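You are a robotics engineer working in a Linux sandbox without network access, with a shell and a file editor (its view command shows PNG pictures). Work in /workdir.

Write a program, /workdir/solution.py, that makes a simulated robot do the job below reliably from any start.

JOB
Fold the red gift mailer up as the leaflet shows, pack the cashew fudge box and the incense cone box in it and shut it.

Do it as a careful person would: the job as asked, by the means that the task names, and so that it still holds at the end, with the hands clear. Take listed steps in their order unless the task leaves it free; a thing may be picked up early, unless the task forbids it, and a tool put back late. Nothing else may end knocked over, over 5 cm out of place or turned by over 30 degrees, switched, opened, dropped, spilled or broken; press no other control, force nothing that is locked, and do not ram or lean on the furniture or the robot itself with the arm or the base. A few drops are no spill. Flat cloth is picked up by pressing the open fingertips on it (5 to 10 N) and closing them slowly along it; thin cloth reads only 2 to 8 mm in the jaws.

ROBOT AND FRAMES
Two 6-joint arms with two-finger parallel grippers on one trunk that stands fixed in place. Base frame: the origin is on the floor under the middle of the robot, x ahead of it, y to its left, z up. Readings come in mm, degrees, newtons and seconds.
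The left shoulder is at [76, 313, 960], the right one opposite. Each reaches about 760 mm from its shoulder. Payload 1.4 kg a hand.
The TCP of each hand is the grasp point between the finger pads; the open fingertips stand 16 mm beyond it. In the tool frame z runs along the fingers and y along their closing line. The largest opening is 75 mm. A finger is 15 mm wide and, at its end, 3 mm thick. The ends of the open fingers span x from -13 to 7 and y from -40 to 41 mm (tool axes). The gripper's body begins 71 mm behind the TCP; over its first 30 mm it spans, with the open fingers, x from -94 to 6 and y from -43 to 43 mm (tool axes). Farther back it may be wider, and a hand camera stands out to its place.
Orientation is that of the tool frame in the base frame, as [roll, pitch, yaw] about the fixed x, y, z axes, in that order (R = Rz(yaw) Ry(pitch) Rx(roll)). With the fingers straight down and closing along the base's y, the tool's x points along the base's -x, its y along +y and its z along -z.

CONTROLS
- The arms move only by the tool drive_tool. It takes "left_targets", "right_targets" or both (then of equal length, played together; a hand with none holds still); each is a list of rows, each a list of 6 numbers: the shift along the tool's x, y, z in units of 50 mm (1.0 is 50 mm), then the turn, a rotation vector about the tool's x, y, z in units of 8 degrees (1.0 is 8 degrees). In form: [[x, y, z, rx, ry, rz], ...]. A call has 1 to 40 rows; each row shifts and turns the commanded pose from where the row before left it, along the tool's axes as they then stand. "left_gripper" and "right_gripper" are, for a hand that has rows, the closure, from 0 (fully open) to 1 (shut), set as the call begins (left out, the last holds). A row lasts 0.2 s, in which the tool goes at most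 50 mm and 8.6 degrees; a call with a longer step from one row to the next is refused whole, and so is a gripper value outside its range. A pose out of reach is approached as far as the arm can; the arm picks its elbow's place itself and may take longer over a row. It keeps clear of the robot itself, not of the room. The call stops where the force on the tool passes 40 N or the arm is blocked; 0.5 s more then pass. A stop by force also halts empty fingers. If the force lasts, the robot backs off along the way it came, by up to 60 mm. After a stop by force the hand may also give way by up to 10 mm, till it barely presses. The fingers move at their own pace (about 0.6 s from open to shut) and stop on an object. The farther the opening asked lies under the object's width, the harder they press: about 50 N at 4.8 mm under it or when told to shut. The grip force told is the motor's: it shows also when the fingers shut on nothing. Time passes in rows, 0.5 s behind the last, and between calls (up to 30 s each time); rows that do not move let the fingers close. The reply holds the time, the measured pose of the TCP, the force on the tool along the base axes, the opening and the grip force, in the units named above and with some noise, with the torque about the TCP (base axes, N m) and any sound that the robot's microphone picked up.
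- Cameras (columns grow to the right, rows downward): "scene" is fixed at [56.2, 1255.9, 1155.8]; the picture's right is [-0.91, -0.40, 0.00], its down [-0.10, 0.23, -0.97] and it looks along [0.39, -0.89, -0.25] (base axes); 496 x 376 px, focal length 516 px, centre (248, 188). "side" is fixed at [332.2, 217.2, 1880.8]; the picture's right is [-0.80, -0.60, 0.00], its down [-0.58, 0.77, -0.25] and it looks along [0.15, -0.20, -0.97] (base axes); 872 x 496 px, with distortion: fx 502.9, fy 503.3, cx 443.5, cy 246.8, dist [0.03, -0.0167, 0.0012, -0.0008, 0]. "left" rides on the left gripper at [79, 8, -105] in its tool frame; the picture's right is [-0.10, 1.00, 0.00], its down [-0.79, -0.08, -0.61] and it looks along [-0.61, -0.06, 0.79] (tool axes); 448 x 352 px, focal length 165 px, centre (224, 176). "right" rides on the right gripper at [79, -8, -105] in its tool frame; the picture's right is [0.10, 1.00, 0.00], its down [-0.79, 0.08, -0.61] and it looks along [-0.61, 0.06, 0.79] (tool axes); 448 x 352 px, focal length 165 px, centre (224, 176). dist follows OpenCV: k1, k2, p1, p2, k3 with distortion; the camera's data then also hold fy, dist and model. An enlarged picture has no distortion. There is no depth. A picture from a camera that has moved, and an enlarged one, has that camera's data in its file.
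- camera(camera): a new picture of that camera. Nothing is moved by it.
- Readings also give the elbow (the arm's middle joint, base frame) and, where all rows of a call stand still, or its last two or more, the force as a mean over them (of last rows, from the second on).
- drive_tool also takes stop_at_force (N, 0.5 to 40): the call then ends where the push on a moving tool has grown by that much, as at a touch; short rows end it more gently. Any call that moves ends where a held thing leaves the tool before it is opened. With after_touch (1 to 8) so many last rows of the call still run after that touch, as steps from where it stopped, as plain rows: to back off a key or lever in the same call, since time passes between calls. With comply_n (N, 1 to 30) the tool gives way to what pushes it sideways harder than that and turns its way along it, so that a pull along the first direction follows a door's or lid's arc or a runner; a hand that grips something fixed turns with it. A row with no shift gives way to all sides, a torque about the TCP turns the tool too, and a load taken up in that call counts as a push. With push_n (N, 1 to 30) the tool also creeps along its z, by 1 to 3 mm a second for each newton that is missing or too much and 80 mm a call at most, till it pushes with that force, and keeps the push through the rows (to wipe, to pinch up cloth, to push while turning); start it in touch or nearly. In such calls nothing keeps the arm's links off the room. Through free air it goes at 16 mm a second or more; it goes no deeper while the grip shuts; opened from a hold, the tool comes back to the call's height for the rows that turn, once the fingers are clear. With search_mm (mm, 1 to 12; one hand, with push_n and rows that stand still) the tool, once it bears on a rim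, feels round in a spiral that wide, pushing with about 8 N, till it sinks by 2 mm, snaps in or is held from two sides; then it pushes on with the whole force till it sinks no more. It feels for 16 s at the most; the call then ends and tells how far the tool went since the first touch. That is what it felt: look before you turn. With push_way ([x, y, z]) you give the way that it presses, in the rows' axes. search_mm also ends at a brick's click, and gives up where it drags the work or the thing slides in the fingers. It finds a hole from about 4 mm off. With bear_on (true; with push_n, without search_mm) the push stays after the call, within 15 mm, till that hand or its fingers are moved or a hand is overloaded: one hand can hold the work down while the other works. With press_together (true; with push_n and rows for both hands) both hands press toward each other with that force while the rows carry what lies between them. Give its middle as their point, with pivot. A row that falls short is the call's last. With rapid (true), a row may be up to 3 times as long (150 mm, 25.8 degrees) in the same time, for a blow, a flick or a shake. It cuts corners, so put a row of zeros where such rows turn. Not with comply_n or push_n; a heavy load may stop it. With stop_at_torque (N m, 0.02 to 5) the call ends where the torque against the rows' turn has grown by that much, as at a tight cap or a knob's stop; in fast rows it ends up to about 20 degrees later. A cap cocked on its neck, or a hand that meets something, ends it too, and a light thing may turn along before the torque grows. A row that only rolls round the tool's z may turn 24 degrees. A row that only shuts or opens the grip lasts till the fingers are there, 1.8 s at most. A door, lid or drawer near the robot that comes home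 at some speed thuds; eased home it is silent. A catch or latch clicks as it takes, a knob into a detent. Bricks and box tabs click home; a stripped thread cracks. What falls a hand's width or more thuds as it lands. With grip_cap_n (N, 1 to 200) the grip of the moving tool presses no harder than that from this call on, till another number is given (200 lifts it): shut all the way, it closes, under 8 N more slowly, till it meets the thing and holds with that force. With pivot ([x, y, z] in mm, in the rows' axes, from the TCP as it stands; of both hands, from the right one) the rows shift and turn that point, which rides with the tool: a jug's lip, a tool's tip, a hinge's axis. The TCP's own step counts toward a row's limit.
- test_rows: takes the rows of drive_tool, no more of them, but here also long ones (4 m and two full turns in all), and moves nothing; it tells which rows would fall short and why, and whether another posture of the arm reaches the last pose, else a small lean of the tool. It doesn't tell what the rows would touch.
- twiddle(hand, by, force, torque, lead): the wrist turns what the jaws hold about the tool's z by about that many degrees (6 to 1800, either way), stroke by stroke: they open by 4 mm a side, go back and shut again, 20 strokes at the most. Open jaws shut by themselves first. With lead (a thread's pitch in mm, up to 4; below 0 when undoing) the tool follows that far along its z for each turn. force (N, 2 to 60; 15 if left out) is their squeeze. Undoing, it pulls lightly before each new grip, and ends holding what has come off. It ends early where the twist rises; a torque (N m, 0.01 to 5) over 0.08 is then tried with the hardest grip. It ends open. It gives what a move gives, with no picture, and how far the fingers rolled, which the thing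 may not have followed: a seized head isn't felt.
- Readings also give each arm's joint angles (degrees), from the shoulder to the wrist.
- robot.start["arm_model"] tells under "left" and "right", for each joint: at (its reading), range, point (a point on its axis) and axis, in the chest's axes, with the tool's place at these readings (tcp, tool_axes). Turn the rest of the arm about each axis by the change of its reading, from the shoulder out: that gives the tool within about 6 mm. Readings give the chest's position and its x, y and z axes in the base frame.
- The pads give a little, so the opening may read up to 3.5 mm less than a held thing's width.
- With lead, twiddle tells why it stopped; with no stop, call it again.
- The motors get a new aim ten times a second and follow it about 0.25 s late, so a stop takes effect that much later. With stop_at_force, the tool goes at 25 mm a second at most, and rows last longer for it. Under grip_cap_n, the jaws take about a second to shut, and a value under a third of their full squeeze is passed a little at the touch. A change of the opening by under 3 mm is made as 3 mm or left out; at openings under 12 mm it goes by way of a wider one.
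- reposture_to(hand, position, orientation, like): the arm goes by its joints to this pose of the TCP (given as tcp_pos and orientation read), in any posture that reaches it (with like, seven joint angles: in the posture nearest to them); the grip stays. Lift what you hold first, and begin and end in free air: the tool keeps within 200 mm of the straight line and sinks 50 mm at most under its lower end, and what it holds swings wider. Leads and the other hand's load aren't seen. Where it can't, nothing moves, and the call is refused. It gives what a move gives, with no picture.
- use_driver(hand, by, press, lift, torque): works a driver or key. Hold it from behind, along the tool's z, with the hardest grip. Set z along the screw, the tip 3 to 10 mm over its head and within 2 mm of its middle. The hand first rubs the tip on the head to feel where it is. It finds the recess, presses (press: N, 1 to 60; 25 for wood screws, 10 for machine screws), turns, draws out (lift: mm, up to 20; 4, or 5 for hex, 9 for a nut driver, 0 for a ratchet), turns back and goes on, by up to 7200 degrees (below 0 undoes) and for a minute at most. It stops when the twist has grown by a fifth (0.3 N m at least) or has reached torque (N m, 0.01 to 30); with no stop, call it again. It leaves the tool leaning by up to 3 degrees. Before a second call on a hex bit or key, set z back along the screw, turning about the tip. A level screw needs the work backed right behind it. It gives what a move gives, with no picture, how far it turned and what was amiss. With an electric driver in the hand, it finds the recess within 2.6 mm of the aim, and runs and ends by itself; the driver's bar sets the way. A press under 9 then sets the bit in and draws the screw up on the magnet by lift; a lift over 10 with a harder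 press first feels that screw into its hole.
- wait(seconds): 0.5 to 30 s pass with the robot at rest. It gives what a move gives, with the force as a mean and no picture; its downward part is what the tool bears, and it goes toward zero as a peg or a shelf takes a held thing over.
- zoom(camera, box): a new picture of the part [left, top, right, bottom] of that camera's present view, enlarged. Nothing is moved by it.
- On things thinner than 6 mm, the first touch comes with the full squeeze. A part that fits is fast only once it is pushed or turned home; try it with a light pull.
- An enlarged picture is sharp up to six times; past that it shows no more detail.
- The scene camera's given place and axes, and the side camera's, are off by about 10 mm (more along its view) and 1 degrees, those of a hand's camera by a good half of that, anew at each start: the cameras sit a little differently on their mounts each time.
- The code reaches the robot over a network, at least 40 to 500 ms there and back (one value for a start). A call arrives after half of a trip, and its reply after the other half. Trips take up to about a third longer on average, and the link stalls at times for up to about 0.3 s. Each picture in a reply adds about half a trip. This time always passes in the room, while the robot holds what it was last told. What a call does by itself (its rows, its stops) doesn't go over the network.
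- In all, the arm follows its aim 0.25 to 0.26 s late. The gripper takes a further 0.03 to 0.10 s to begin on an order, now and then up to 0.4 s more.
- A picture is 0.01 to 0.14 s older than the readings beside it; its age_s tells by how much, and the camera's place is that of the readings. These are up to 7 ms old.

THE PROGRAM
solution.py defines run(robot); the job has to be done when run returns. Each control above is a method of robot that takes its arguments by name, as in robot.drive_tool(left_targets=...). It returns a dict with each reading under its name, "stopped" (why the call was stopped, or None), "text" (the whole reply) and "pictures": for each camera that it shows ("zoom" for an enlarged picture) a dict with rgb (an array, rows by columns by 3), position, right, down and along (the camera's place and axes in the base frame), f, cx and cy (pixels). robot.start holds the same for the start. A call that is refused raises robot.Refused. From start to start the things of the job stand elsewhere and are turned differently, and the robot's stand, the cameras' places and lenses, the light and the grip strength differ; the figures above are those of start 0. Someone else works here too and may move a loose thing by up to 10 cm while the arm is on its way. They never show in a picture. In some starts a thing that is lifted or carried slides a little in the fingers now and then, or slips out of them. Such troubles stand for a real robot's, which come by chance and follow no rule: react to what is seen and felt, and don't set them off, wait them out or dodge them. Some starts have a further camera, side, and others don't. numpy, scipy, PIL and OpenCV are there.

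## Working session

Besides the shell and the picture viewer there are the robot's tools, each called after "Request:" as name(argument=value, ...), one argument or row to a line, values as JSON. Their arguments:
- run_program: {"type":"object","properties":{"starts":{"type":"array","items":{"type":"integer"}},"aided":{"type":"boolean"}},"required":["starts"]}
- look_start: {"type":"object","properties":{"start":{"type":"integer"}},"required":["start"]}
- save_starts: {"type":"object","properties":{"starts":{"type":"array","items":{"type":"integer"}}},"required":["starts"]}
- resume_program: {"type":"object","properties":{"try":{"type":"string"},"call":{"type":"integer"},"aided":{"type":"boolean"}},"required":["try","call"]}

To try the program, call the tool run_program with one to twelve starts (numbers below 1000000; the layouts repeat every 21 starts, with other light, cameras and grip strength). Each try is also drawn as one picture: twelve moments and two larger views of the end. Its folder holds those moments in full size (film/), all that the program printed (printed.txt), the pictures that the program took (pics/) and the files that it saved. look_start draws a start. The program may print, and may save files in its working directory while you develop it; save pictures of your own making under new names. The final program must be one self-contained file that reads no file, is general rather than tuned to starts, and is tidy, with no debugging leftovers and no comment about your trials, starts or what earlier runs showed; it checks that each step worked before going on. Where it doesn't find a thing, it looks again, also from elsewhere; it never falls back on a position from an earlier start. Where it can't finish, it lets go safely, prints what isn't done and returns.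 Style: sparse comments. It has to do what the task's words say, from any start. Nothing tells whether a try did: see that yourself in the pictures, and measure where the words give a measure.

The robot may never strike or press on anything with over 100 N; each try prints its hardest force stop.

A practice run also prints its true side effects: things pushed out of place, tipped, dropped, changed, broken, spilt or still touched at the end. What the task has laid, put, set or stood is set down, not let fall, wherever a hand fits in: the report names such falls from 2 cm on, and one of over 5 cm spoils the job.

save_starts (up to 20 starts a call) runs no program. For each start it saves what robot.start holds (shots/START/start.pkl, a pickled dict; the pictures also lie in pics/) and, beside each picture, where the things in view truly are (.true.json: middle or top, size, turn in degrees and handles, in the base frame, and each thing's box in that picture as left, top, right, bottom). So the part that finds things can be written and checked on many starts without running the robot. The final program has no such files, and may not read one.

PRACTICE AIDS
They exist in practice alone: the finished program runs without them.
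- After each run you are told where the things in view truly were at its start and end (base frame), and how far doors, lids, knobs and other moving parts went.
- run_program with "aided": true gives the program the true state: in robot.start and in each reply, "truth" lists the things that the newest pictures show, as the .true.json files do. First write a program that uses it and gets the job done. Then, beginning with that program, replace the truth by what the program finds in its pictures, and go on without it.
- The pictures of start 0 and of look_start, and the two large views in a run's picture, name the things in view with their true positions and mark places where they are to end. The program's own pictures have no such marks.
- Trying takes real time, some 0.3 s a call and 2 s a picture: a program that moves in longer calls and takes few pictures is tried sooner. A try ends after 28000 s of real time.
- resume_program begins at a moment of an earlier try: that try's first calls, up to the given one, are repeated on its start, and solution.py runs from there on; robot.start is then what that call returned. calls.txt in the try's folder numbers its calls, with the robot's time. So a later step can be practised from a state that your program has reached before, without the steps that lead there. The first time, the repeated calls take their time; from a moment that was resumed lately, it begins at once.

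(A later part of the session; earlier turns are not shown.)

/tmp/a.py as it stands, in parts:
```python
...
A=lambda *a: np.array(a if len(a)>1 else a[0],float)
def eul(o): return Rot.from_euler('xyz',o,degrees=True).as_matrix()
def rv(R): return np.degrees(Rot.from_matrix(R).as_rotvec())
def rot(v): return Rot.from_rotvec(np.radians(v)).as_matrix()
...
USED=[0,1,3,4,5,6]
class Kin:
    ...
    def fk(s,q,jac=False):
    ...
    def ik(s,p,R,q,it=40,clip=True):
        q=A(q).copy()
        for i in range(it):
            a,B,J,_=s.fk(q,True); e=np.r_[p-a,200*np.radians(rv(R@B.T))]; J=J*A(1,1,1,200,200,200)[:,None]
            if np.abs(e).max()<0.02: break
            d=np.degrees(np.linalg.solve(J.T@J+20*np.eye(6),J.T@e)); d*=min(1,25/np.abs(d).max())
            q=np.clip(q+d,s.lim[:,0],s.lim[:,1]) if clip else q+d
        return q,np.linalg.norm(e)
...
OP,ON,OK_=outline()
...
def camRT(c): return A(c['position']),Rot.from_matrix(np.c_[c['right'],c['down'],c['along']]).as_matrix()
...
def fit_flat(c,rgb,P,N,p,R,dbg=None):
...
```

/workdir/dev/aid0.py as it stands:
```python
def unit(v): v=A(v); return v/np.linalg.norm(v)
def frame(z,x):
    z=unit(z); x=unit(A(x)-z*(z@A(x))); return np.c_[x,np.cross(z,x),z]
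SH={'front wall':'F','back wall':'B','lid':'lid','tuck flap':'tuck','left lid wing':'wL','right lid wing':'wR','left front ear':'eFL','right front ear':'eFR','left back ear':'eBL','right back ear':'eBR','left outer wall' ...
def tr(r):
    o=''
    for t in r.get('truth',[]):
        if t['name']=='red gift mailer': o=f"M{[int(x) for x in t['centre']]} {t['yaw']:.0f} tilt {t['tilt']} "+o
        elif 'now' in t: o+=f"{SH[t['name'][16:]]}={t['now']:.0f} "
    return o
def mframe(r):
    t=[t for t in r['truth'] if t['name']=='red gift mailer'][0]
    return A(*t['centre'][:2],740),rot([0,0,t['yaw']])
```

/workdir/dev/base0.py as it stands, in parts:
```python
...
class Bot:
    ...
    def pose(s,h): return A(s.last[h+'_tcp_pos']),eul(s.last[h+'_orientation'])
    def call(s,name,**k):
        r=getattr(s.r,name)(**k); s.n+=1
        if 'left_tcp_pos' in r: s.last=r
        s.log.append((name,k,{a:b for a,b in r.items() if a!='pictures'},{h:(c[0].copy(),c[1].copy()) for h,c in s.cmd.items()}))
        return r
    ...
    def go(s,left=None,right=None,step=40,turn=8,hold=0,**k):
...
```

```bash
cd /workdir; cat >> dev/kin0.py <<'E'
    def gravity(s,q):
        p,R,J,P=s.fk(q,True); X=J[3:].T; wr=p+R@A(-44,0,-166.3)
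        M=[(1,1.24,(P[1]+P[2])/2),(2,.85,(P[2]+P[3])/2),(3,.46,(P[3]+3*P[4])/4),(4,.35,wr+R[:,2]*2),(5,.55,p+R@A(-42,0,-92))]
        return A([sum(X[i]@np.cross(c-P[i],[0,0,-9.81e-3*m]) for j,m,c in M if j>=i) for i in range(6)])
E
cat dev/base0.py dev/kin0.py dev/model0.py - > /tmp/a.py <<'E'
from scipy.optimize import least_squares
np.set_printoptions(precision=2)
st=pickle.load(open('shots/1002/start.pkl','rb'))
for run,h in (('1002','left'),('1002','right'),('36','right')):
    K=Kin(st['arm_model'][h])
    D=[d for d in pickle.load(open(f'runs/008_start{run}/cal.pkl','rb')) if d[0]==h and d[6]>100 and d[8][:3].max()<1.7]
    E=[]
    for _,r,p0,R0,p,R,n,e,sd,cm in D:
        tp,tR=A(r[h+'_tcp_pos']),eul(r[h+'_orientation']); q,_=K.ik(tp,tR,A(r[h+'_joint angles'])[USED],clip=False)
        E.append((q,K.gravity(q),p,R,tR.T@(p0-tp),tR.T@R0,sd))
    mp=np.mean([e[4] for e in E],0); mR=Rot.from_matrix([e[5] for e in E]).mean().as_matrix()
    print(run,h,len(E),mp)
    def res(x):
        o=[]
        for q,g,p,R,_,_,sd in E:
            a,B=K.fk(q+x[:6]+x[12:18]*np.tanh(g/.01)+x[18:24]*g)
            o.append(np.r_[a+B@(mp+x[6:9])-p,4*rv(B@rot(x[9:12])@mR@R.T)])
        return np.r_[np.ravel(o),x[:6]/2,x[6:9]/6,x[9:12]/.6,x[12:18],x[18:]/.5]
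    o=least_squares(res,np.zeros(24),loss='soft_l1'); x=o.x; print(x.reshape(4,6)); print('rms',np.sqrt((o.fun[:-24].reshape(-1,6)**2).mean(0)))
    if h=='left':
      for q,g,p,R,_,_,sd in E:
        B=R@(rot(x[9:12])@mR).T; qt,_=K.ik(p-B@(mp+x[6:9]),B,q,clip=False)
        print(np.round(q).astype(int),g[1:],qt-q)
E
time python3 /tmp/a.py
```

```text
1002 left 35 [  70.42   10.99 -107.49]
[[ 0.8  -1.28  0.55 -1.89  1.8  -1.2 ]
 [-0.7  -0.98 15.21 -0.37 -0.62  0.11]
 [-0.   -0.28  0.13  0.1   0.08  0.07]
 [-0.    0.1   0.1   0.53  0.02  0.  ]]
rms [ 22.81  42.     6.09  29.75  16.75 112.4 ]
[23 41 93  7 74 11] [ 9.53  4.76  0.92  0.09 -0.  ] [ 0.55 -1.26  2.1  -2.05  2.02 -1.35]
[16 59 49 63 64 10] [11.    4.73  0.32  0.18 -0.  ] [ 0.54 -2.22  4.07 -3.15  1.34 -1.3 ]
[ 30  26  90  63  89 -94] [7.72 4.47 0.15 0.   0.  ] [ 0.78 -0.93  1.23 -1.77  1.53 -0.72]
[ 49  12 123  17 103 -78] [ 6.04  4.51  0.73 -0.09  0.01] [ 1.21 -0.38  0.93 -1.87  2.34 -0.85]
[ 26  57  48  87  99 -66] [10.43  4.28 -0.14 -0.07 -0.  ] [ 0.63 -1.99  3.52 -3.35  1.24 -1.22]
[ 43  30  83  53  93 -49] [ 8.44  4.8   0.44 -0.03  0.  ] [ 1.08 -0.23  0.48 -1.14  2.09 -0.88]
[ 16  26  94  28  68 -66] [8.22 5.02 0.78 0.12 0.  ] [ 0.38 -1.45  1.98 -2.21  1.5  -1.04]
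[ 38   6 121  23 123  17] [ 5.54  4.79  0.73 -0.19  0.  ] [ 1.   -1.27  0.96 -0.39  1.86 -0.86]
[ 37   6 122  26 118  52] [ 5.47  4.71  0.68 -0.16 -0.  ] [ 1.61 -1.02  0.88 -0.6   2.01 -0.63]
[ 13  20 106  14  60  -4] [ 7.5   4.98  0.9   0.16 -0.  ] [ 0.4  -1.35  1.81 -1.76  1.08 -1.55]
[ 22  27 100  23 101  16] [ 8.14  4.77  0.74 -0.07  0.  ] [ 0.23 -1.44  1.65 -1.43  1.29 -1.37]
[ 46  37  82  50 102  13] [ 9.02  4.62  0.36 -0.08  0.  ] [ 1.   -0.56  1.15 -1.43  1.94 -0.79]
[ 18  35  91  51  78 -19] [ 8.48  4.32  0.21  0.08 -0.  ] [ 0.25 -1.16  1.77 -2.1   1.28 -1.31]
[ 49  42  70  39 100 -81] [10.    5.11  0.74 -0.07  0.01] [ 1.26  0.79 -0.99 -0.19  2.87 -0.88]
[41 72 16 80 91 -5] [11.6   4.65  0.41 -0.01  0.  ] [ 0.99 -1.83  3.14 -2.65  1.97 -0.7 ]
[39 45 65 33 77 -3] [10.46  5.27  0.88  0.07 -0.  ] [ 1.06 -0.86  2.15 -2.29  2.25 -1.49]
[  40   39   82   51   65 -116] [9.17 4.54 0.32 0.16 0.  ] [ 0.85 -0.84  1.72 -2.66  2.25 -0.81]
[  40   39   83   51   66 -117] [9.08 4.51 0.31 0.16 0.  ] [ 0.85 -0.76  1.6  -2.62  2.11 -0.29]
[  48   60   37   85   70 -116] [10.82  4.49  0.11  0.13  0.  ] [ 1.16 -2.14  4.24 -3.12  2.32 -0.07]
[ 48  41  89  30 106  31] [ 9.36  4.51  0.55 -0.1   0.  ] [ 1.03 -0.41  1.06 -1.47  2.04 -1.02]
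[38 57 68 53 31 -4] [10.46  4.3   0.17  0.35 -0.01] [ 0.79 -0.71  1.84 -2.76  1.82 -1.15]
[ 39  77  20  78  69 -21] [11.77  4.63  0.24  0.14 -0.  ] [ 0.58 -2.75  4.36 -3.68  1.55 -0.97]
[ 41  35  86  50  97 -38] [ 8.74  4.54  0.33 -0.05  0.  ] [ 0.49 -0.73  1.33 -1.74  1.66 -1.06]
[ 34  49  62  43  74 -39] [10.61  5.05  0.67  0.1   0.  ] [ 0.93 -1.06  2.1  -2.26  2.01 -1.3 ]
[  23   36   86   57   53 -116] [8.67 4.38 0.17 0.24 0.  ] [ 1.21 -1.12  1.72 -2.59  1.66 -0.97]
[23 52 76 37 55 55] [10.24  4.45  0.44  0.23 -0.01] [ 1.11 -1.26  2.05 -2.37  2.12 -0.71]
[  32   33  102   36   73 -104] [8.13 4.09 0.33 0.11 0.  ] [ 0.91 -0.45  0.87 -1.99  1.95 -0.59]
[  37   33  101   37   78 -117] [8.16 4.12 0.33 0.07 0.  ] [ 0.94 -0.23  0.52 -1.56  2.21 -0.89]
[  75   47   89   18  125 -117] [ 9.79  4.43  0.68 -0.22  0.  ] [ 0.75  0.99 -0.59 -0.83  2.27 -1.57]
[ 72  48 109 -21 136 -93] [ 9.02  3.62  0.92 -0.22  0.01] [ 0.41  0.67  0.3  -3.42  2.26 -2.87]
[ 72  48  62  58 114 -70] [10.23  4.79  0.39 -0.17  0.  ] [ 0.74  1.32 -1.67  0.11  1.81 -1.25]
[  60   45   69   53  104 -115] [ 9.94  4.77  0.43 -0.1   0.  ] [ 1.18  0.87 -0.51 -0.78  1.9  -2.14]
[ 68  69  20  73 106 -85] [11.64  4.8   0.53 -0.12  0.  ] [ 0.74  3.55 -6.16  4.09  2.41  0.23]
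[ 68  70  18  77 107 -83] [11.6   4.72  0.48 -0.12  0.  ] [ 0.8   1.15 -1.1  -0.68  2.26 -1.17]
[ 66  72  14  85 108 -73] [11.5   4.54  0.35 -0.13  0.  ] [  -0.81   -7.21   10.17  -11.72  -17.61 -176.65]Traceback (most recent call last):
  File "/tmp/a.py", line 158, in <module>
    tp,tR=A(r[h+'_tcp_pos']),eul(r[h+'_orientation']); q,_=K.ik(tp,tR,A(r[h+'_joint angles'])[USED],clip=False)
            ~^^^^^^^^^^^^^^
KeyError: 'right_tcp_pos'

real	0m3.391s
user	0m3.502s
sys	0m0.080s
```

```bash
cd /workdir; cat dev/base0.py dev/kin0.py dev/model0.py - > /tmp/b.py <<'E'
import json,glob,sys
Q=rot([0,0,-98.62]); P=A(408.72,58.95,743)+OP@Q.T; N=ON@Q.T
for run in ('runs/008_start1002','runs/008_start36'):
  L=pickle.load(open(run+'/log.pkl','rb'))
  fs=[f for f in sorted(glob.glob(run+'/pics/*.json')) if '000_' not in f]
  out=[]
  for i,f in zip([i for i,l in enumerate(L) if l[0]=='camera'],fs):
    h=L[i][1]['camera']; n,k,r,cm=L[i-1]; assert h in f,(h,f)
    c=json.load(open(f)); rgb=cv2.imread(f[:-4]+'png')[...,::-1]; p0,R0=camRT(c)
    p,R,n,e,sd=fit_flat(c,rgb,P,N,p0,R0)
    out.append((h,r,p0,R0,p,R,n,e,sd,cm[h]))
  pickle.dump(out,open(run+'/cal.pkl','wb'))
E
python3 /tmp/b.py; sed -i "s/if h=='left':/if 0:/" /tmp/a.py; python3 /tmp/a.py
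```

```text
1002 left 34 [  78.22    8.05 -105.96]
[[ 0.78 -1.32  0.63 -1.87  1.77 -1.28]
 [-8.37  1.67 13.97 -0.4  -0.62  0.06]
 [-0.   -0.29  0.15  0.06  0.08  0.15]
 [-0.    0.1   0.08  0.62  0.04  0.  ]]
rms [1.59 2.85 1.93 2.27 1.61 1.78]
1002 right 18 [  78.27   -6.73 -105.75]
[[ 1.76  3.68 -1.62  2.65  4.34 -0.56]
 [ 5.52 -2.61  2.77 -0.16  0.64 -0.  ]
 [-0.    0.49 -0.33  0.44  0.   -0.37]
 [ 0.   -0.39 -0.17 -0.12 -0.01 -0.  ]]
rms [0.89 1.21 1.17 1.06 0.67 0.88]
36 right 5 [  78.16   -7.18 -105.68]
[[ 0.25  2.23 -3.09  3.12  3.1  -1.69]
 [ 0.68  0.67  8.54  0.39 -0.32 -0.13]
 [-0.    0.4  -0.46  0.46 -0.17  1.81]
 [ 0.   -0.22  0.35 -0.03 -0.08  0.  ]]
rms [2.08 1.26 2.37 1.24 0.55 1.73]
```

```bash
cd /workdir; cat dev/base0.py dev/kin0.py dev/model0.py - > /tmp/a.py <<'E'
from scipy.optimize import least_squares
np.set_printoptions(precision=2)
st=pickle.load(open('shots/1002/start.pkl','rb'))
for s in (0,1,1002):
  s=pickle.load(open(f'shots/{s}/start.pkl','rb'))
  for h in('left','right'):
    p0,R0=camRT(s['pictures'][h]); tp,tR=A(s[h+'_tcp_pos']),eul(s[h+'_orientation']); print(tR.T@(p0-tp),rv(tR.T@R0))
for run,h in (('1002','left'),('1002','right'),('36','left')):
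    K=Kin(st['arm_model'][h])
    p0,R0=camRT(st['pictures'][h]); tp,tR=A(st[h+'_tcp_pos']),eul(st[h+'_orientation']); mp,mR=tR.T@(p0-tp),tR.T@R0
    D=[d for d in pickle.load(open(f'runs/008_start{run}/cal.pkl','rb')) if d[0]==h and d[6]>100 and d[8][:3].max()<1.2]
    E=[]
    for _,r,p0,R0,p,R,n,e,sd,cm in D:
        tR=R0@mR.T;tp=p0-tR@mp; q,_=K.ik(tp,tR,A(r[h+'_joint angles'])[USED],clip=False)
        E.append((q,K.gravity(q),p,R,q-A(r[h+'_joint angles'])[USED]))
    print(run,h,len(E))
    for base in (0.001,1):
      def res(x):
        o=[]
        for q,g,p,R,_ in E:
            a,B=K.fk(q+x[:6]+x[12:18]*np.tanh(g/.01)+x[18:24]*g)
            T=rot(x[27:30]); a=T@(a-K.pt[0])+K.pt[0]+x[24:27]; B=T@B
            o.append(np.r_[a+B@(mp+x[6:9])-p,4*rv(B@rot(x[9:12])@mR@R.T)])
        return np.r_[np.ravel(o),x[:6]/3,x[6:9]/8,x[9:12]/.6,x[12:18],x[18:24]/.5,x[24:27]/10/base,x[27:]/base]
      o=least_squares(res,np.zeros(30),loss='soft_l1'); x=o.x; print(x.reshape(5,6)); r=o.fun[:-30].reshape(-1,6); print('rms',np.sqrt((r**2).mean(0)))
    if h=='left' and run=='1002':
        for e,rr in list(zip(E,r))[::2]: print(np.round(e[0]).astype(int),rr.round(1),e[4].round(1))
E
time python3 /tmp/a.py
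```

```text
[  77.98    8.04 -105.62] [-28.4  -31.34  91.78]
[  78.01   -7.24 -105.79] [-30.54 -27.63  81.17]
[  78.37    8.18 -105.7 ] [-28.38 -31.42  91.79]
[  78.02   -6.99 -105.78] [-30.54 -27.7   81.11]
[  78.2     8.21 -105.48] [-28.48 -31.36  91.75]
[  78.17   -7.13 -105.47] [-30.54 -27.63  81.04]
1002 left 31
[[ 0.82 -1.32  1.79 -1.97  1.75 -1.3 ]
 [-8.18  1.73 13.73 -0.41 -0.61  0.02]
 [ 0.   -0.14  0.17  0.01  0.1   0.24]
 [-0.    0.08 -0.16  0.83  0.02  0.  ]
 [-0.   -0.   -0.    0.   -0.   -0.  ]]
rms [1.28 2.3  1.61 1.64 1.21 1.28]
[[ 0.15  1.12  0.24 -1.85  0.84 -1.59]
 [-7.91  2.57 14.26 -0.37 -0.57  0.02]
 [-0.    0.12  0.03  0.16  0.15  0.47]
 [-0.    0.01  0.03  0.33  0.22  0.  ]
 [-4.61 -2.28  1.36 -0.14 -1.59 -0.02]]
rms [0.74 1.56 0.78 0.74 0.51 0.79]
[23 41 93  7 74 11] [ 0.4 -0.9 -0.3 -0.3  0.1 -1.8] [-0.  -0.1  0.1 -0.   0.   0. ]
[ 30  26  90  63  89 -94] [ 0.1 -1.5 -0.3  0.2 -0.1 -0.6] [-0.   0.  -0.   0.1  0.  -0. ]
[ 26  57  48  87  99 -66] [-0.1 -0.4  0.1 -0.1  0.1  1.1] [ 0.  -0.  -0.1  0.2 -0.1  0.1]
[ 16  26  94  28  68 -66] [ 0.2 -2.5 -0.   0.5  0.7 -0.7] [-0.1 -0.  -0.   0.  -0.1 -0.1]
[ 37   6 122  26 117  52] [ 0.9  0.9 -1.2 -0.1  0.7  1.1] [ 0.  -0.   0.   0.  -0.   0.1]
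[ 22  27 100  23 101  16] [-0.5 -2.9 -1.1  0.4 -0.1  0.4] [ 0.   0.  -0.   0.2  0.2  0.3]
[ 18  35  91  51  78 -19] [-1.1 -2.   0.1  0.2  0.  -1. ] [-0.  -0.   0.   0.  -0.2 -0.2]
[41 71 17 79 91 -5] [-0.7  2.3 -1.1 -0.8  0.6  0.6] [ 0.  -0.3 -0.   0.1 -0.2  0.3]
[  40   39   82   51   65 -117] [ 0.1 -1.8  0.6  0.3  0.4 -1.5] [-0.1 -0.  -0.1  0.2  0.1 -0.5]
[  48   60   37   86   70 -116] [ 1.3 -0.6 -1.4  1.4  1.5 -0.2] [-0.1  0.1 -0.4  1.4  0.1  0.1]
[38 57 67 53 31 -4] [-0.4  0.5  0.1  0.1 -0.9  0.7] [-0.   0.   0.1 -0.1 -0.1 -0. ]
[ 41  35  86  50  97 -38] [-1.1 -2.1  0.5  0.4 -0.5 -0.5] [-0.  -0.1 -0.   0.1 -0.   0. ]
[  23   36   85   57   53 -117] [ 0.7  1.8  0.2 -0.8  0.4  0.3] [-0.   0.  -0.1  0.4 -0.  -0.9]
[  32   33  102   36   73 -104] [-0.1  0.3  0.9 -0.2 -0.5 -0.7] [-0.  -0.  -0.  -0.1  0.1 -0.1]
[  75   47   89   18  125 -117] [-0.5  0.6 -0.8 -0.1 -0.6 -0.1] [-0.   0.  -0.   0.1  0.2  0.1]
[  60   45   69   53  103 -117] [ 0.6  1.1  1.  -0.9 -0.3  0. ] [-0.   0.1 -0.2  0.2 -0.3 -1.4]
1002 right 16
[[ 1.65  5.1  -1.46  2.95  4.28 -0.56]
 [ 4.94 -2.18  3.92 -0.18  0.62 -0.  ]
 [-0.    0.3  -0.15  0.24  0.1  -0.47]
 [ 0.   -0.82 -0.25  0.02 -0.   -0.  ]
 [ 0.    0.    0.   -0.    0.    0.  ]]
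rms [0.83 1.01 0.66 0.55 0.52 0.66]
[[ 0.57  0.87 -0.08  3.4   3.77 -1.55]
 [ 1.08 -0.33  5.9   0.4   0.37 -0.05]
 [-0.    0.09 -0.01  0.26  0.07  0.17]
 [ 0.   -0.16 -0.13 -0.02  0.    0.  ]
 [ 6.77  2.14  2.43  0.29  0.18  0.06]]
rms [0.65 0.86 0.64 0.47 0.35 0.61]
36 left 36
[[ 0.85 -1.45  1.62 -2.08  1.67 -1.02]
 [-2.74 -1.76 -4.1   0.23 -0.13  0.06]
 [-0.   -0.15  0.16  0.27  0.01  0.01]
 [-0.    0.1  -0.09  0.11  0.05 -0.  ]
 [-0.   -0.   -0.    0.   -0.   -0.  ]]
rms [1.2  2.33 1.37 1.75 1.19 1.01]
[[ 0.09  1.15  0.23 -1.66  0.9  -1.5 ]
 [-2.41 -1.57 -3.06  0.23 -0.18  0.07]
 [-0.    0.12  0.03  0.14  0.12  0.2 ]
 [-0.    0.03 -0.02  0.42  0.4   0.  ]
 [-5.15 -2.82  0.01 -0.29 -1.7  -0.01]]
rms [0.72 1.26 0.52 0.51 0.4  0.77]
real	0m16.546s
user	0m16.677s
sys	0m0.056s
```

```bash
cd /workdir; cat dev/base0.py dev/kin0.py dev/model0.py - > /tmp/a.py <<'E'
np.set_printoptions(precision=2)
st=pickle.load(open('shots/1002/start.pkl','rb'))
can=np.full((2*300,6*300,3),255,np.uint8)
L=pickle.load(open('runs/008_start1002/log.pkl','rb'))
for hi,h in enumerate(('left','right')):
    K=Kin(st['arm_model'][h]); prev=None; D=[]
    for n,k,r,c in L:
        if h+'_targets' not in k: continue
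        if prev is not None and np.abs(prev[0]-c[h][0]).max()>1 and len(k[h+'_targets'])<40:
            q=A(r[h+'_joint angles'])[USED]; qc,e=K.ik(*c[h],q); qm,_=K.ik(A(r[h+'_tcp_pos']),eul(r[h+'_orientation']),q)
            f=.8; qb,_=K.ik(prev[0]+f*(c[h][0]-prev[0]),prev[1]@rot(f*rv(prev[1].T@c[h][1])),q)
            D.append((qc-qb,qm-qc,K.gravity(q),K.fk(q,True)[2],np.r_[r[h+'_mean force'],r[h+'_ft_torque']]))
        prev=c[h]
    for j in range(6):
        cv2.line(can,(j*300,hi*300+150),(j*300+300,hi*300+150),(0,0,0)); cv2.rectangle(can,(j*300,hi*300),(j*300+300,hi*300+300),(0,0,0))
        for y in(-2,-1,1,2): cv2.line(can,(j*300,hi*300+150+60*y),(j*300+300,hi*300+150+60*y),(200,200,200))
        g=A([d[2][j] for d in D]) if 0<j<5 else np.abs([d[0][j] for d in D]); print(h,j,g.min(),g.max())
        for d,x in zip(D,(g-g.min())/np.ptp(g)):
            cv2.circle(can,(int(j*300+10+280*x),int(hi*300+150-60*d[1][j])),3,(0,0,255) if d[0][j]>1.5 else (255,0,0) if d[0][j]<-1.5 else (0,180,0),-1)
    # regress joint torque implied by wrench on errors
    T=A([d[3].T@(d[4]*[1e-3,1e-3,1e-3,1,1,1]) for d in D]); E=A([d[1] for d in D])
    X=np.c_[E,np.ones(len(E))]; C=np.linalg.lstsq(X,T,rcond=None)[0]; print(C.T,(T-X@C).std(0))
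cv2.imwrite('/tmp/m.png',can)
L=pickle.load(open('runs/006_start1002/log.pkl','rb'))
for n,k,r,c in L[5:9]+L[13:28]:
  for h in('left','right'):
    if h+'_targets' not in k: continue
    K=Kin(st['arm_model'][h]);q=A(r[h+'_joint angles'])[USED]; qc,e=K.ik(*c[h],q); qm,_=K.ik(A(r[h+'_tcp_pos']),eul(r[h+'_orientation']),q)
    print(qm-qc,K.fk(q,True)[2].T@np.r_[A(r[h+'_wrist_force'])/1000,r[h+'_ft_torque']],r[h+'_ft_torque'])
E
time python3 /tmp/a.py
```

```text
Traceback (most recent call last):
  File "/tmp/a.py", line 161, in <module>
    D.append((qc-qb,qm-qc,K.gravity(q),K.fk(q,True)[2],np.r_[r[h+'_mean force'],r[h+'_ft_torque']]))
                                                             ~^^^^^^^^^^^^^^^^^
KeyError: 'left_mean force'

real	0m0.552s
user	0m0.682s
sys	0m0.052s
```

View /tmp/m.png

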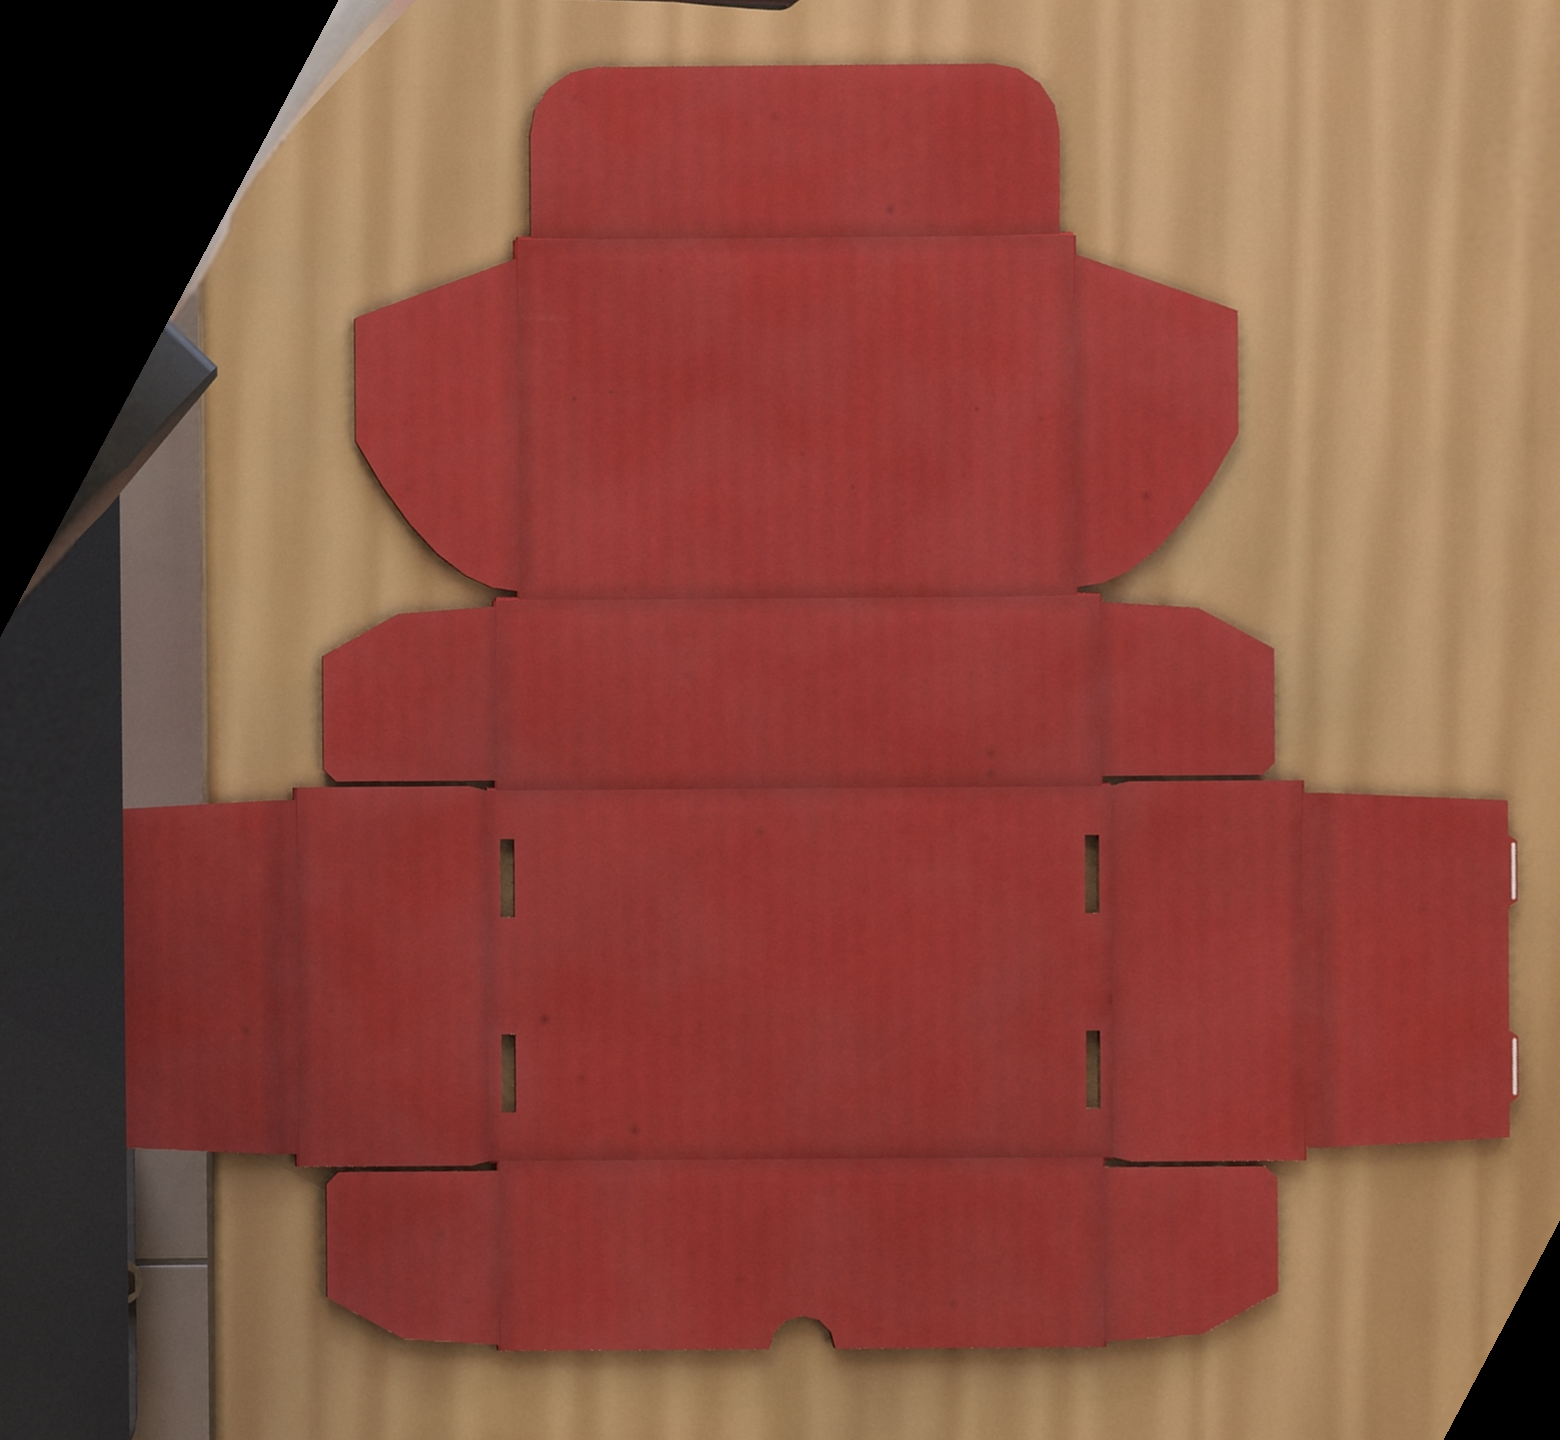

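```bash
cd /workdir; rm /tmp/m.png; sed -i "s/_mean force/_wrist_force/" /tmp/a.py; python3 /tmp/a.py
```

```text
left 0 0.09984816148289255 22.061263811271647
left 1 5.477429831468482 11.775979089511655
left 2 3.6180330537358776 5.272104495303116
left 3 -0.1361822157560556 0.9188854904858632
left 4 -0.21580131795955923 0.3481158732919887
left 5 0.0 39.12701712995212
[[-0.01 -0.01 -0.01 -0.01 -0.01 -0.    0.06]
 [ 0.02  0.    0.02  0.01 -0.01  0.01  0.14]
 [ 0.05 -0.02  0.04  0.03 -0.01  0.01  0.14]
 [ 0.04 -0.03  0.01  0.01 -0.    0.01  0.19]
 [ 0.   -0.    0.    0.    0.   -0.   -0.05]
 [ 0.01 -0.    0.01  0.   -0.    0.   -0.02]] [0.67 0.71 1.6  1.23 0.19 0.18]
right 0 0.0846797019957819 21.47798360056212
right 1 3.211512000752016 7.9725474943040755
right 2 1.610530488379964 4.9787008073368755
right 3 0.5320448331698251 1.3138913484839447
right 4 -0.07886716759441988 0.14103730274154153
right 5 0.0 198.38810460361776
[[-0.01 -0.01 -0.02 -0.01  0.   -0.   -0.4 ]
 [ 0.02  0.02  0.03  0.02  0.   -0.    0.6 ]
 [ 0.    0.01  0.01  0.    0.   -0.    0.03]
 [ 0.    0.02  0.01  0.01  0.   -0.    0.09]
 [ 0.    0.01  0.01  0.   -0.    0.    0.21]
 [ 0.   -0.   -0.   -0.    0.    0.   -0.02]] [0.57 1.01 0.92 0.75 0.29 0.13]
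[ 0.02 -1.69 -0.65  0.83 -0.1  -0.26] [-0.21 -1.55 -0.83 -0.07  0.01  0.01] [-0.03, 0.06, -0.01]
[-0.04 -2.3  -0.74  1.54 -0.09 -0.22] [-0.02 -2.   -0.75  0.21 -0.05  0.02] [-0.09, 0.1, 0.01]
[ 0.02 -2.93 -0.79  2.22 -0.1  -0.26] [-0.15 -2.97 -0.92  0.45 -0.03 -0.02] [-0.13, 0.12, 0.04]
[-0.04 -3.55 -0.83  2.88 -0.09 -0.22] [-0.05 -3.62 -0.85  0.75 -0.08  0.05] [-0.15, 0.12, -0.01]
[-0.22 -1.65 -0.5   0.59  0.97  0.75] [-0.07 -0.74 -0.32  0.18 -0.05  0.11] [0.06, 0.08, 0.03]
[-0.19 -1.78 -0.4   0.48  1.03  0.79] [-0.61 -1.6  -1.08 -0.06  0.12  0.09] [0.17, 0.1, 0.03]
[-1.8  -1.11 -1.87  1.61  1.46 -1.09] [-2.4  -4.1  -3.77 -1.33  0.55 -0.2 ] [0.27, -0.07, -0.05]
[-2.26 -1.3  -1.87  1.32  3.32 -1.42] [-2.88 -3.92 -3.63 -1.3   1.   -0.33] [0.4, -0.06, -0.12]
[-2.68 -1.16 -2.39  1.59  5.19 -1.75] [-3.84 -4.19 -3.67 -1.15  1.42 -0.35] [0.44, -0.02, -0.07]
[-3.21 -1.52 -2.06  1.22  6.94 -2.16] [-4.18 -4.82 -4.2  -1.32  1.62 -0.43] [0.52, -0.06, -0.1]
[-3.32 -1.68 -1.94  0.99  8.43 -2.31] [-4.42 -4.7  -4.06 -1.26  1.81 -0.47] [0.54, -0.06, -0.11]
[-3.47 -1.61 -2.15  1.18  8.95 -2.52] [-4.05 -4.48 -3.83 -1.13  1.69 -0.37] [0.56, -0.02, -0.06]
[-1.06 -0.61 -1.05 -0.67  4.73 -1.21] [-1.32 -2.14 -1.88 -0.58  0.6  -0.12] [0.38, -0.01, -0.06]
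[-1.04  0.55 -0.77 -2.02  4.75 -1.18] [-1.72 -1.48 -2.05 -1.2   0.82 -0.25] [0.33, -0.17, -0.03]
[-1.67  1.75 -0.82 -2.86  4.81 -1.79] [-2.4  -0.99 -2.73 -2.05  0.95 -0.32] [0.12, -0.06, 0.0]
[-0.33  1.63 -0.44 -1.63  2.06 -1.06] [-0.87 -0.18 -1.88 -1.69  0.5  -0.25] [0.14, -0.05, -0.09]
```

View /tmp/m.png

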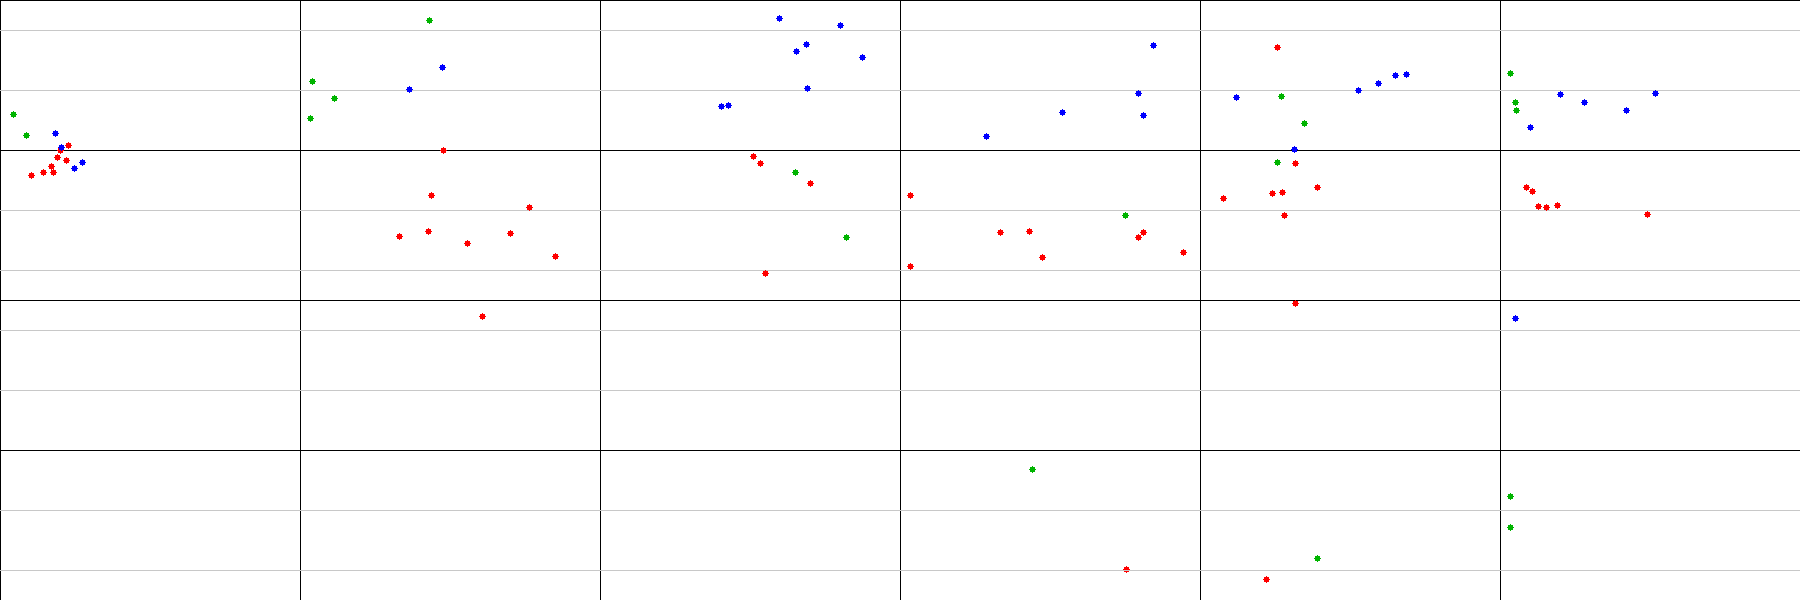

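```bash
cd /workdir; cat dev/base0.py dev/kin0.py - > /tmp/a.py <<'E'
L=pickle.load(open('runs/008_start1002/log.pkl','rb'))
known=set(L[0][2].keys())|{'right joints allow a turn about the tool\'s z of'}
i=0
for n,k,r,c in L:
    if n!='drive_tool': continue
    h='left' if 'left_targets' in k else 'right'; i+=1
    if 13<i<22 or 37<i<46: print(i,len(k[h+'_targets']),A(r[h+'_tcp_pos'])-c[h][0],rv(eul(r[h+'_orientation'])@c[h][1].T),{a:b for a,b in r.items() if a not in known})
E
python3 /tmp/a.py
```

```text
14 15 [-4.6  6.3  1.3] [-0.1  1.1  0.5] {}
15 24 [ 19.1 -40.3  50.5] [ 20.3 -32.6 -78.4] {'left hand out of reach, approached as far as the arm can': "row 12 (row 12: the arm can't take that pose from this posture; short by 4.0 mm and 8.0 degrees)"}
16 6 [ -19.6 -123.7   55.7] [ 20.5 -29.3 -78.7] {}
17 20 [-3.7 29.6  4.6] [ 14.5 -18.9 -48.9] {'left hand out of reach, approached as far as the arm can': 'row 15 (row 15: joint 6 at its end (1 is at the shoulder); short by 6.0 mm and 6.0 degrees)'}
18 8 [ -36.5 -166.4   12. ] [  3.8  24.4 -37.9] {'left hand out of reach, approached as far as the arm can': 'row 1 (row 1: joint 6 at its end (1 is at the shoulder); short by 32.0 mm and 7.0 degrees)'}
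19 7 [ -89.4 -108.5    3. ] [-10.    7.6 -36.3] {'left hand out of reach, approached as far as the arm can': 'row 3 (row 3: joint 4 at its end (1 is at the shoulder); short by 19.0 mm and 5.0 degrees)'}
20 21 [ -63.8 -111.5   -4.9] [ -9.    8.7 -36.5] {}
21 12 [-107.   -72.5   11.1] [ -6.7   8.5 -35.2] {}
38 18 [-198.5 -336.7   80.5] [ 28.9  14.5 -58.4] {'right hand out of reach, approached as far as the arm can': 'row 6 (row 6: the arm would meet the other arm; short by 19.0 mm and 3.0 degrees)'}
39 14 [ -94.9 -333.1   92.4] [-20.7  13.4 -30. ] {'right hand out of reach, approached as far as the arm can': 'row 6 (row 6: the arm would meet the other arm; short by 9.0 mm and 7.0 degrees)', 'the left forearm leant on something, up to 4 N': ''}
40 7 [ -67.6 -302.1   39.5] [ 4.3 22.1 -6.2] {'right hand out of reach, approached as far as the arm can': 'row 1 (row 1: the arm would meet the other arm; short by 13.0 mm and 7.0 degrees)'}
41 11 [-205.1 -420.9  108.1] [ 15.1  31.4 -75. ] {'right hand out of reach, approached as far as the arm can': 'row 1 (row 1: the arm would meet the other arm; short by 21.0 mm and 8.0 degrees)'}
42 10 [-154.4 -438.5   95.3] [  37.3   25.8 -134.1] {'right hand out of reach, approached as far as the arm can': 'row 1 (row 1: the arm would meet the other arm; short by 7.0 mm and 8.0 degrees)'}
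43 19 [ -50.7 -281.4   36.6] [-34.2 -10.1 -22.3] {'right hand out of reach, approached as far as the arm can': 'row 1 (row 1: the arm would meet the other arm; short by 12.0 mm and 8.0 degrees)'}
44 11 [ -62.3 -348.    80.1] [-30.8 -10.1 -21.2] {}
45 23 [  -3.4 -451.6   52.4] [-74.4 -12.3  82.4] {'right hand out of reach, approached as far as the arm can': 'row 8 (row 8: joint 6 at its end (1 is at the shoulder); short by 8.0 mm and 8.0 degrees)'}
```

```bash
cd /workdir; cat dev/base0.py dev/kin0.py dev/aid0.py - > solution.py <<'E'
def run(robot):
    np.set_printoptions(precision=2)
    b=Bot(robot); H=('left','right')
    K={h:Kin(robot.start['arm_model'][h]) for h in H}
    qm=lambda h:K[h].ik(*b.pose(h),A(b.last[h+'_joint angles'])[USED])[0]
    qc={h:qm(h) for h in H}; out=[]
    def jgo(q,n,hold=0,tag=''):
        w={h:[K[h].fk(qc[h]+(q-qc[h])*(i+1)/n) for i in range(n)] for h in H}
        b.go(**w,step=49,turn=8.5,hold=hold)
        for h in H: qc[h]=A(q)
        out.append((tag,A(q),qm('left')-q,qm('right')-q))
    for q0 in (A(-20,25,85,60,90,0),A(-20,55,45,40,70,40),A(-20,10,110,20,120,-40)):
        jgo(q0,15,tag='pose')
        for sg in (A(1,1,1,1,1,1),A(1,1,-1,1,-1,1)):
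            jgo(q0+4*sg,6,tag='+'); jgo(q0+4*sg,1,3,tag='hold'); jgo(q0-4*sg,12,tag='-'); jgo(q0-4*sg,1,3,tag='hold')
    for i in range(12): jgo(q0-4*sg+.4*(i+1)*sg,1,tag='step')
    b.call('wait',seconds=10); jgo(qc['left'],1,tag='wait')
    pickle.dump(out,open('out.pkl','wb'))
E
```

```text
(no output)
```

Request:
run_program(
  starts=[0,1],
)

```text
start 0: the program ran to its end; ended at 85 s after 41 calls; force stops 0; side effects: none; picture: runs/009_start0/film.png
truly, at the start (base frame, mm): red gift mailer middle [498.0, 226.0, 741.0], turned -86.0 degrees; cashew fudge box middle [460.0, -269.0, 753.0], turned -88.0 degrees; red gift mailer inside top [502.0, 226.0, 743.0], turned -86.0 degrees; incense cone box middle [553.0, -263.0, 752.0], turned -83.0 degrees; red gift mailer left inner wall middle [485.0, 430.0, 741.0], turned to 0.0 degrees (shut 90.0, open 0.0); red gift mailer left front ear middle [398.0, 348.0, 741.0], turned to -0.0 degrees (shut 90.0, open 0.0); red gift mailer left wall top middle [487.0, 396.0, 741.0], turned to 0.0 degrees (shut 90.0, open 0.0); red gift mailer left outer wall middle [489.0, 361.0, 741.0], turned to 0.0 degrees (shut 90.0, open 0.0); gold gift tray middle [505.0, -266.0, 746.0], turned -86.0 degrees; red gift mailer left back ear middle [581.0, 359.0, 741.0], turned to 0.0 degrees (shut 90.0, open 0.0); red gift mailer front wall middle [405.0, 220.0, 741.0], turned to 0.0 degrees (shut 90.0, open 0.0)
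truly, at the end (base frame, mm): red gift mailer middle [498.0, 226.0, 741.0], turned -86.0 degrees; cashew fudge box middle [460.0, -269.0, 753.0], turned -88.0 degrees; red gift mailer inside top [502.0, 226.0, 743.0], turned -86.0 degrees; incense cone box middle [553.0, -263.0, 752.0], turned -83.0 degrees; red gift mailer left inner wall middle [485.0, 430.0, 741.0], turned to 0.0 degrees (shut 90.0, open 0.0); red gift mailer left wall top middle [487.0, 396.0, 741.0], turned to 0.0 degrees (shut 90.0, open 0.0); red gift mailer left front ear middle [398.0, 348.0, 741.0], turned to -0.0 degrees (shut 90.0, open 0.0); red gift mailer left outer wall middle [489.0, 361.0, 741.0], turned to 0.0 degrees (shut 90.0, open 0.0); red gift mailer left back ear middle [581.0, 359.0, 741.0], turned to 0.0 degrees (shut 90.0, open 0.0); gold gift tray middle [505.0, -266.0, 746.0], turned -86.0 degrees; red gift mailer front wall middle [405.0, 220.0, 741.0], turned to 0.0 degrees (shut 90.0, open 0.0); red gift mailer left lid wing middle [676.0, 353.0, 741.0], turned to 0.0 degrees (shut 90.0, open 0.0); red gift mailer back wall middle [591.0, 232.0, 741.0], turned to -0.0 degrees (shut 90.0, open 0.0); teal t-shirt middle [761.0, -352.0, 772.0], its own corners (two of the hem, then the upper outer ends) [[765.0, -431.0, 741.0], [757.0, -359.0, 741.0], [859.0, -303.0, 741.0], [684.0, -407.0, 741.0]], the middle of its top edge [783.0, -268.0, 745.0], 20% lying open
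truly, parts that move: red gift mailer left inner wall turns from 90 (shut) to 0 (open) degrees: 0 at the start, 0 to 0 on the way, 0 at the end; red gift mailer left front ear turns from 90 (shut) to 0 (open) degrees: -0 at the start, -0 to -0 on the way, -0 at the end; red gift mailer left wall top turns from 90 (shut) to 0 (open) degrees: 0 at the start, 0 to 0 on the way, 0 at the end; red gift mailer left outer wall turns from 90 (shut) to 0 (open) degrees: 0 at the start, 0 to 0 on the way, 0 at the end; red gift mailer left back ear turns from 90 (shut) to 0 (open) degrees: 0 at the start, 0 to 0 on the way, 0 at the end; red gift mailer front wall turns from 90 (shut) to 0 (open) degrees: 0 at the start, 0 to 0 on the way, 0 at the end; red gift mailer back wall turns from 90 (shut) to 0 (open) degrees: -0 at the start, -0 to -0 on the way, -0 at the end; red gift mailer left lid wing turns from 90 (shut) to 0 (open) degrees: 0 at the start, 0 to 0 on the way, 0 at the end

start 1: the program ran to its end; ended at 80 s after 41 calls; force stops 0; side effects: none; picture: runs/009_start1/film.png
truly, at the start (base frame, mm): red gift mailer middle [571.0, 233.0, 741.0], turned 50.0 degrees; cashew fudge box middle [582.0, -180.0, 753.0], turned -15.0 degrees; red gift mailer inside top [568.0, 235.0, 743.0], turned 50.0 degrees; incense cone box middle [602.0, -90.0, 752.0], turned -10.0 degrees; red gift mailer tuck flap middle [361.0, 406.0, 741.0], turned to -0.0 degrees (shut 90.0, open 0.0); red gift mailer right lid wing middle [502.0, 440.0, 741.0], turned to 0.0 degrees (shut 90.0, open 0.0); red gift mailer lid middle [429.0, 350.0, 741.0], turned to 0.0 degrees (shut 90.0, open 0.0); red gift mailer left lid wing middle [355.0, 262.0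, 741.0], turned to 0.0 degrees (shut 90.0, open 0.0); red gift mailer right back ear middle [582.0, 389.0, 741.0], turned to 0.0 degrees (shut 90.0, open 0.0); red gift mailer back wall middle [499.0, 292.0, 741.0], turned to -0.0 degrees (shut 90.0, open 0.0); red gift mailer left back ear middle [419.0, 193.0, 741.0], turned to 0.0 degrees (shut 90.0, open 0.0)
truly, at the end (base frame, mm): red gift mailer middle [571.0, 233.0, 741.0], turned 50.0 degrees; cashew fudge box middle [582.0, -180.0, 753.0], turned -15.0 degrees; red gift mailer inside top [568.0, 235.0, 743.0], turned 50.0 degrees; incense cone box middle [602.0, -90.0, 752.0], turned -10.0 degrees; red gift mailer right lid wing middle [502.0, 440.0, 741.0], turned to 0.0 degrees (shut 90.0, open 0.0); red gift mailer tuck flap middle [361.0, 406.0, 741.0], turned to -0.0 degrees (shut 90.0, open 0.0); red gift mailer lid middle [429.0, 350.0, 741.0], turned to 0.0 degrees (shut 90.0, open 0.0); red gift mailer right back ear middle [582.0, 389.0, 741.0], turned to 0.0 degrees (shut 90.0, open 0.0); red gift mailer back wall middle [499.0, 292.0, 741.0], turned to -0.0 degrees (shut 90.0, open 0.0); red gift mailer left lid wing middle [355.0, 262.0, 741.0], turned to 0.0 degrees (shut 90.0, open 0.0); red gift mailer right outer wall middle [657.0, 337.0, 741.0], turned to 0.0 degrees (shut 90.0, open 0.0); red gift mailer right wall top middle [679.0, 364.0, 741.0], turned to 0.0 degrees (shut 90.0, open 0.0); red gift mailer right inner wall middle [701.0, 390.0, 741.0], turned to 0.0 degrees (shut 90.0, open 0.0); red gift mailer left back ear middle [419.0, 193.0, 741.0], turned to 0.0 degrees (shut 90.0, open 0.0)
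truly, parts that move: red gift mailer tuck flap turns from 90 (shut) to 0 (open) degrees: -0 at the start, -0 to -0 on the way, -0 at the end; red gift mailer right lid wing turns from 90 (shut) to 0 (open) degrees: 0 at the start, 0 to 0 on the way, 0 at the end; red gift mailer lid turns from 90 (shut) to 0 (open) degrees: 0 at the start, 0 to 0 on the way, 0 at the end; red gift mailer left lid wing turns from 90 (shut) to 0 (open) degrees: 0 at the start, 0 to 0 on the way, 0 at the end; red gift mailer right back ear turns from 90 (shut) to 0 (open) degrees: 0 at the start, 0 to 0 on the way, 0 at the end; red gift mailer back wall turns from 90 (shut) to 0 (open) degrees: -0 at the start, -0 to -0 on the way, -0 at the end; red gift mailer left back ear turns from 90 (shut) to 0 (open) degrees: 0 at the start, 0 to 0 on the way, 0 at the end; red gift mailer right outer wall turns from 90 (shut) to 0 (open) degrees: 0 at the start, 0 to 0 on the way, 0 at the end
```

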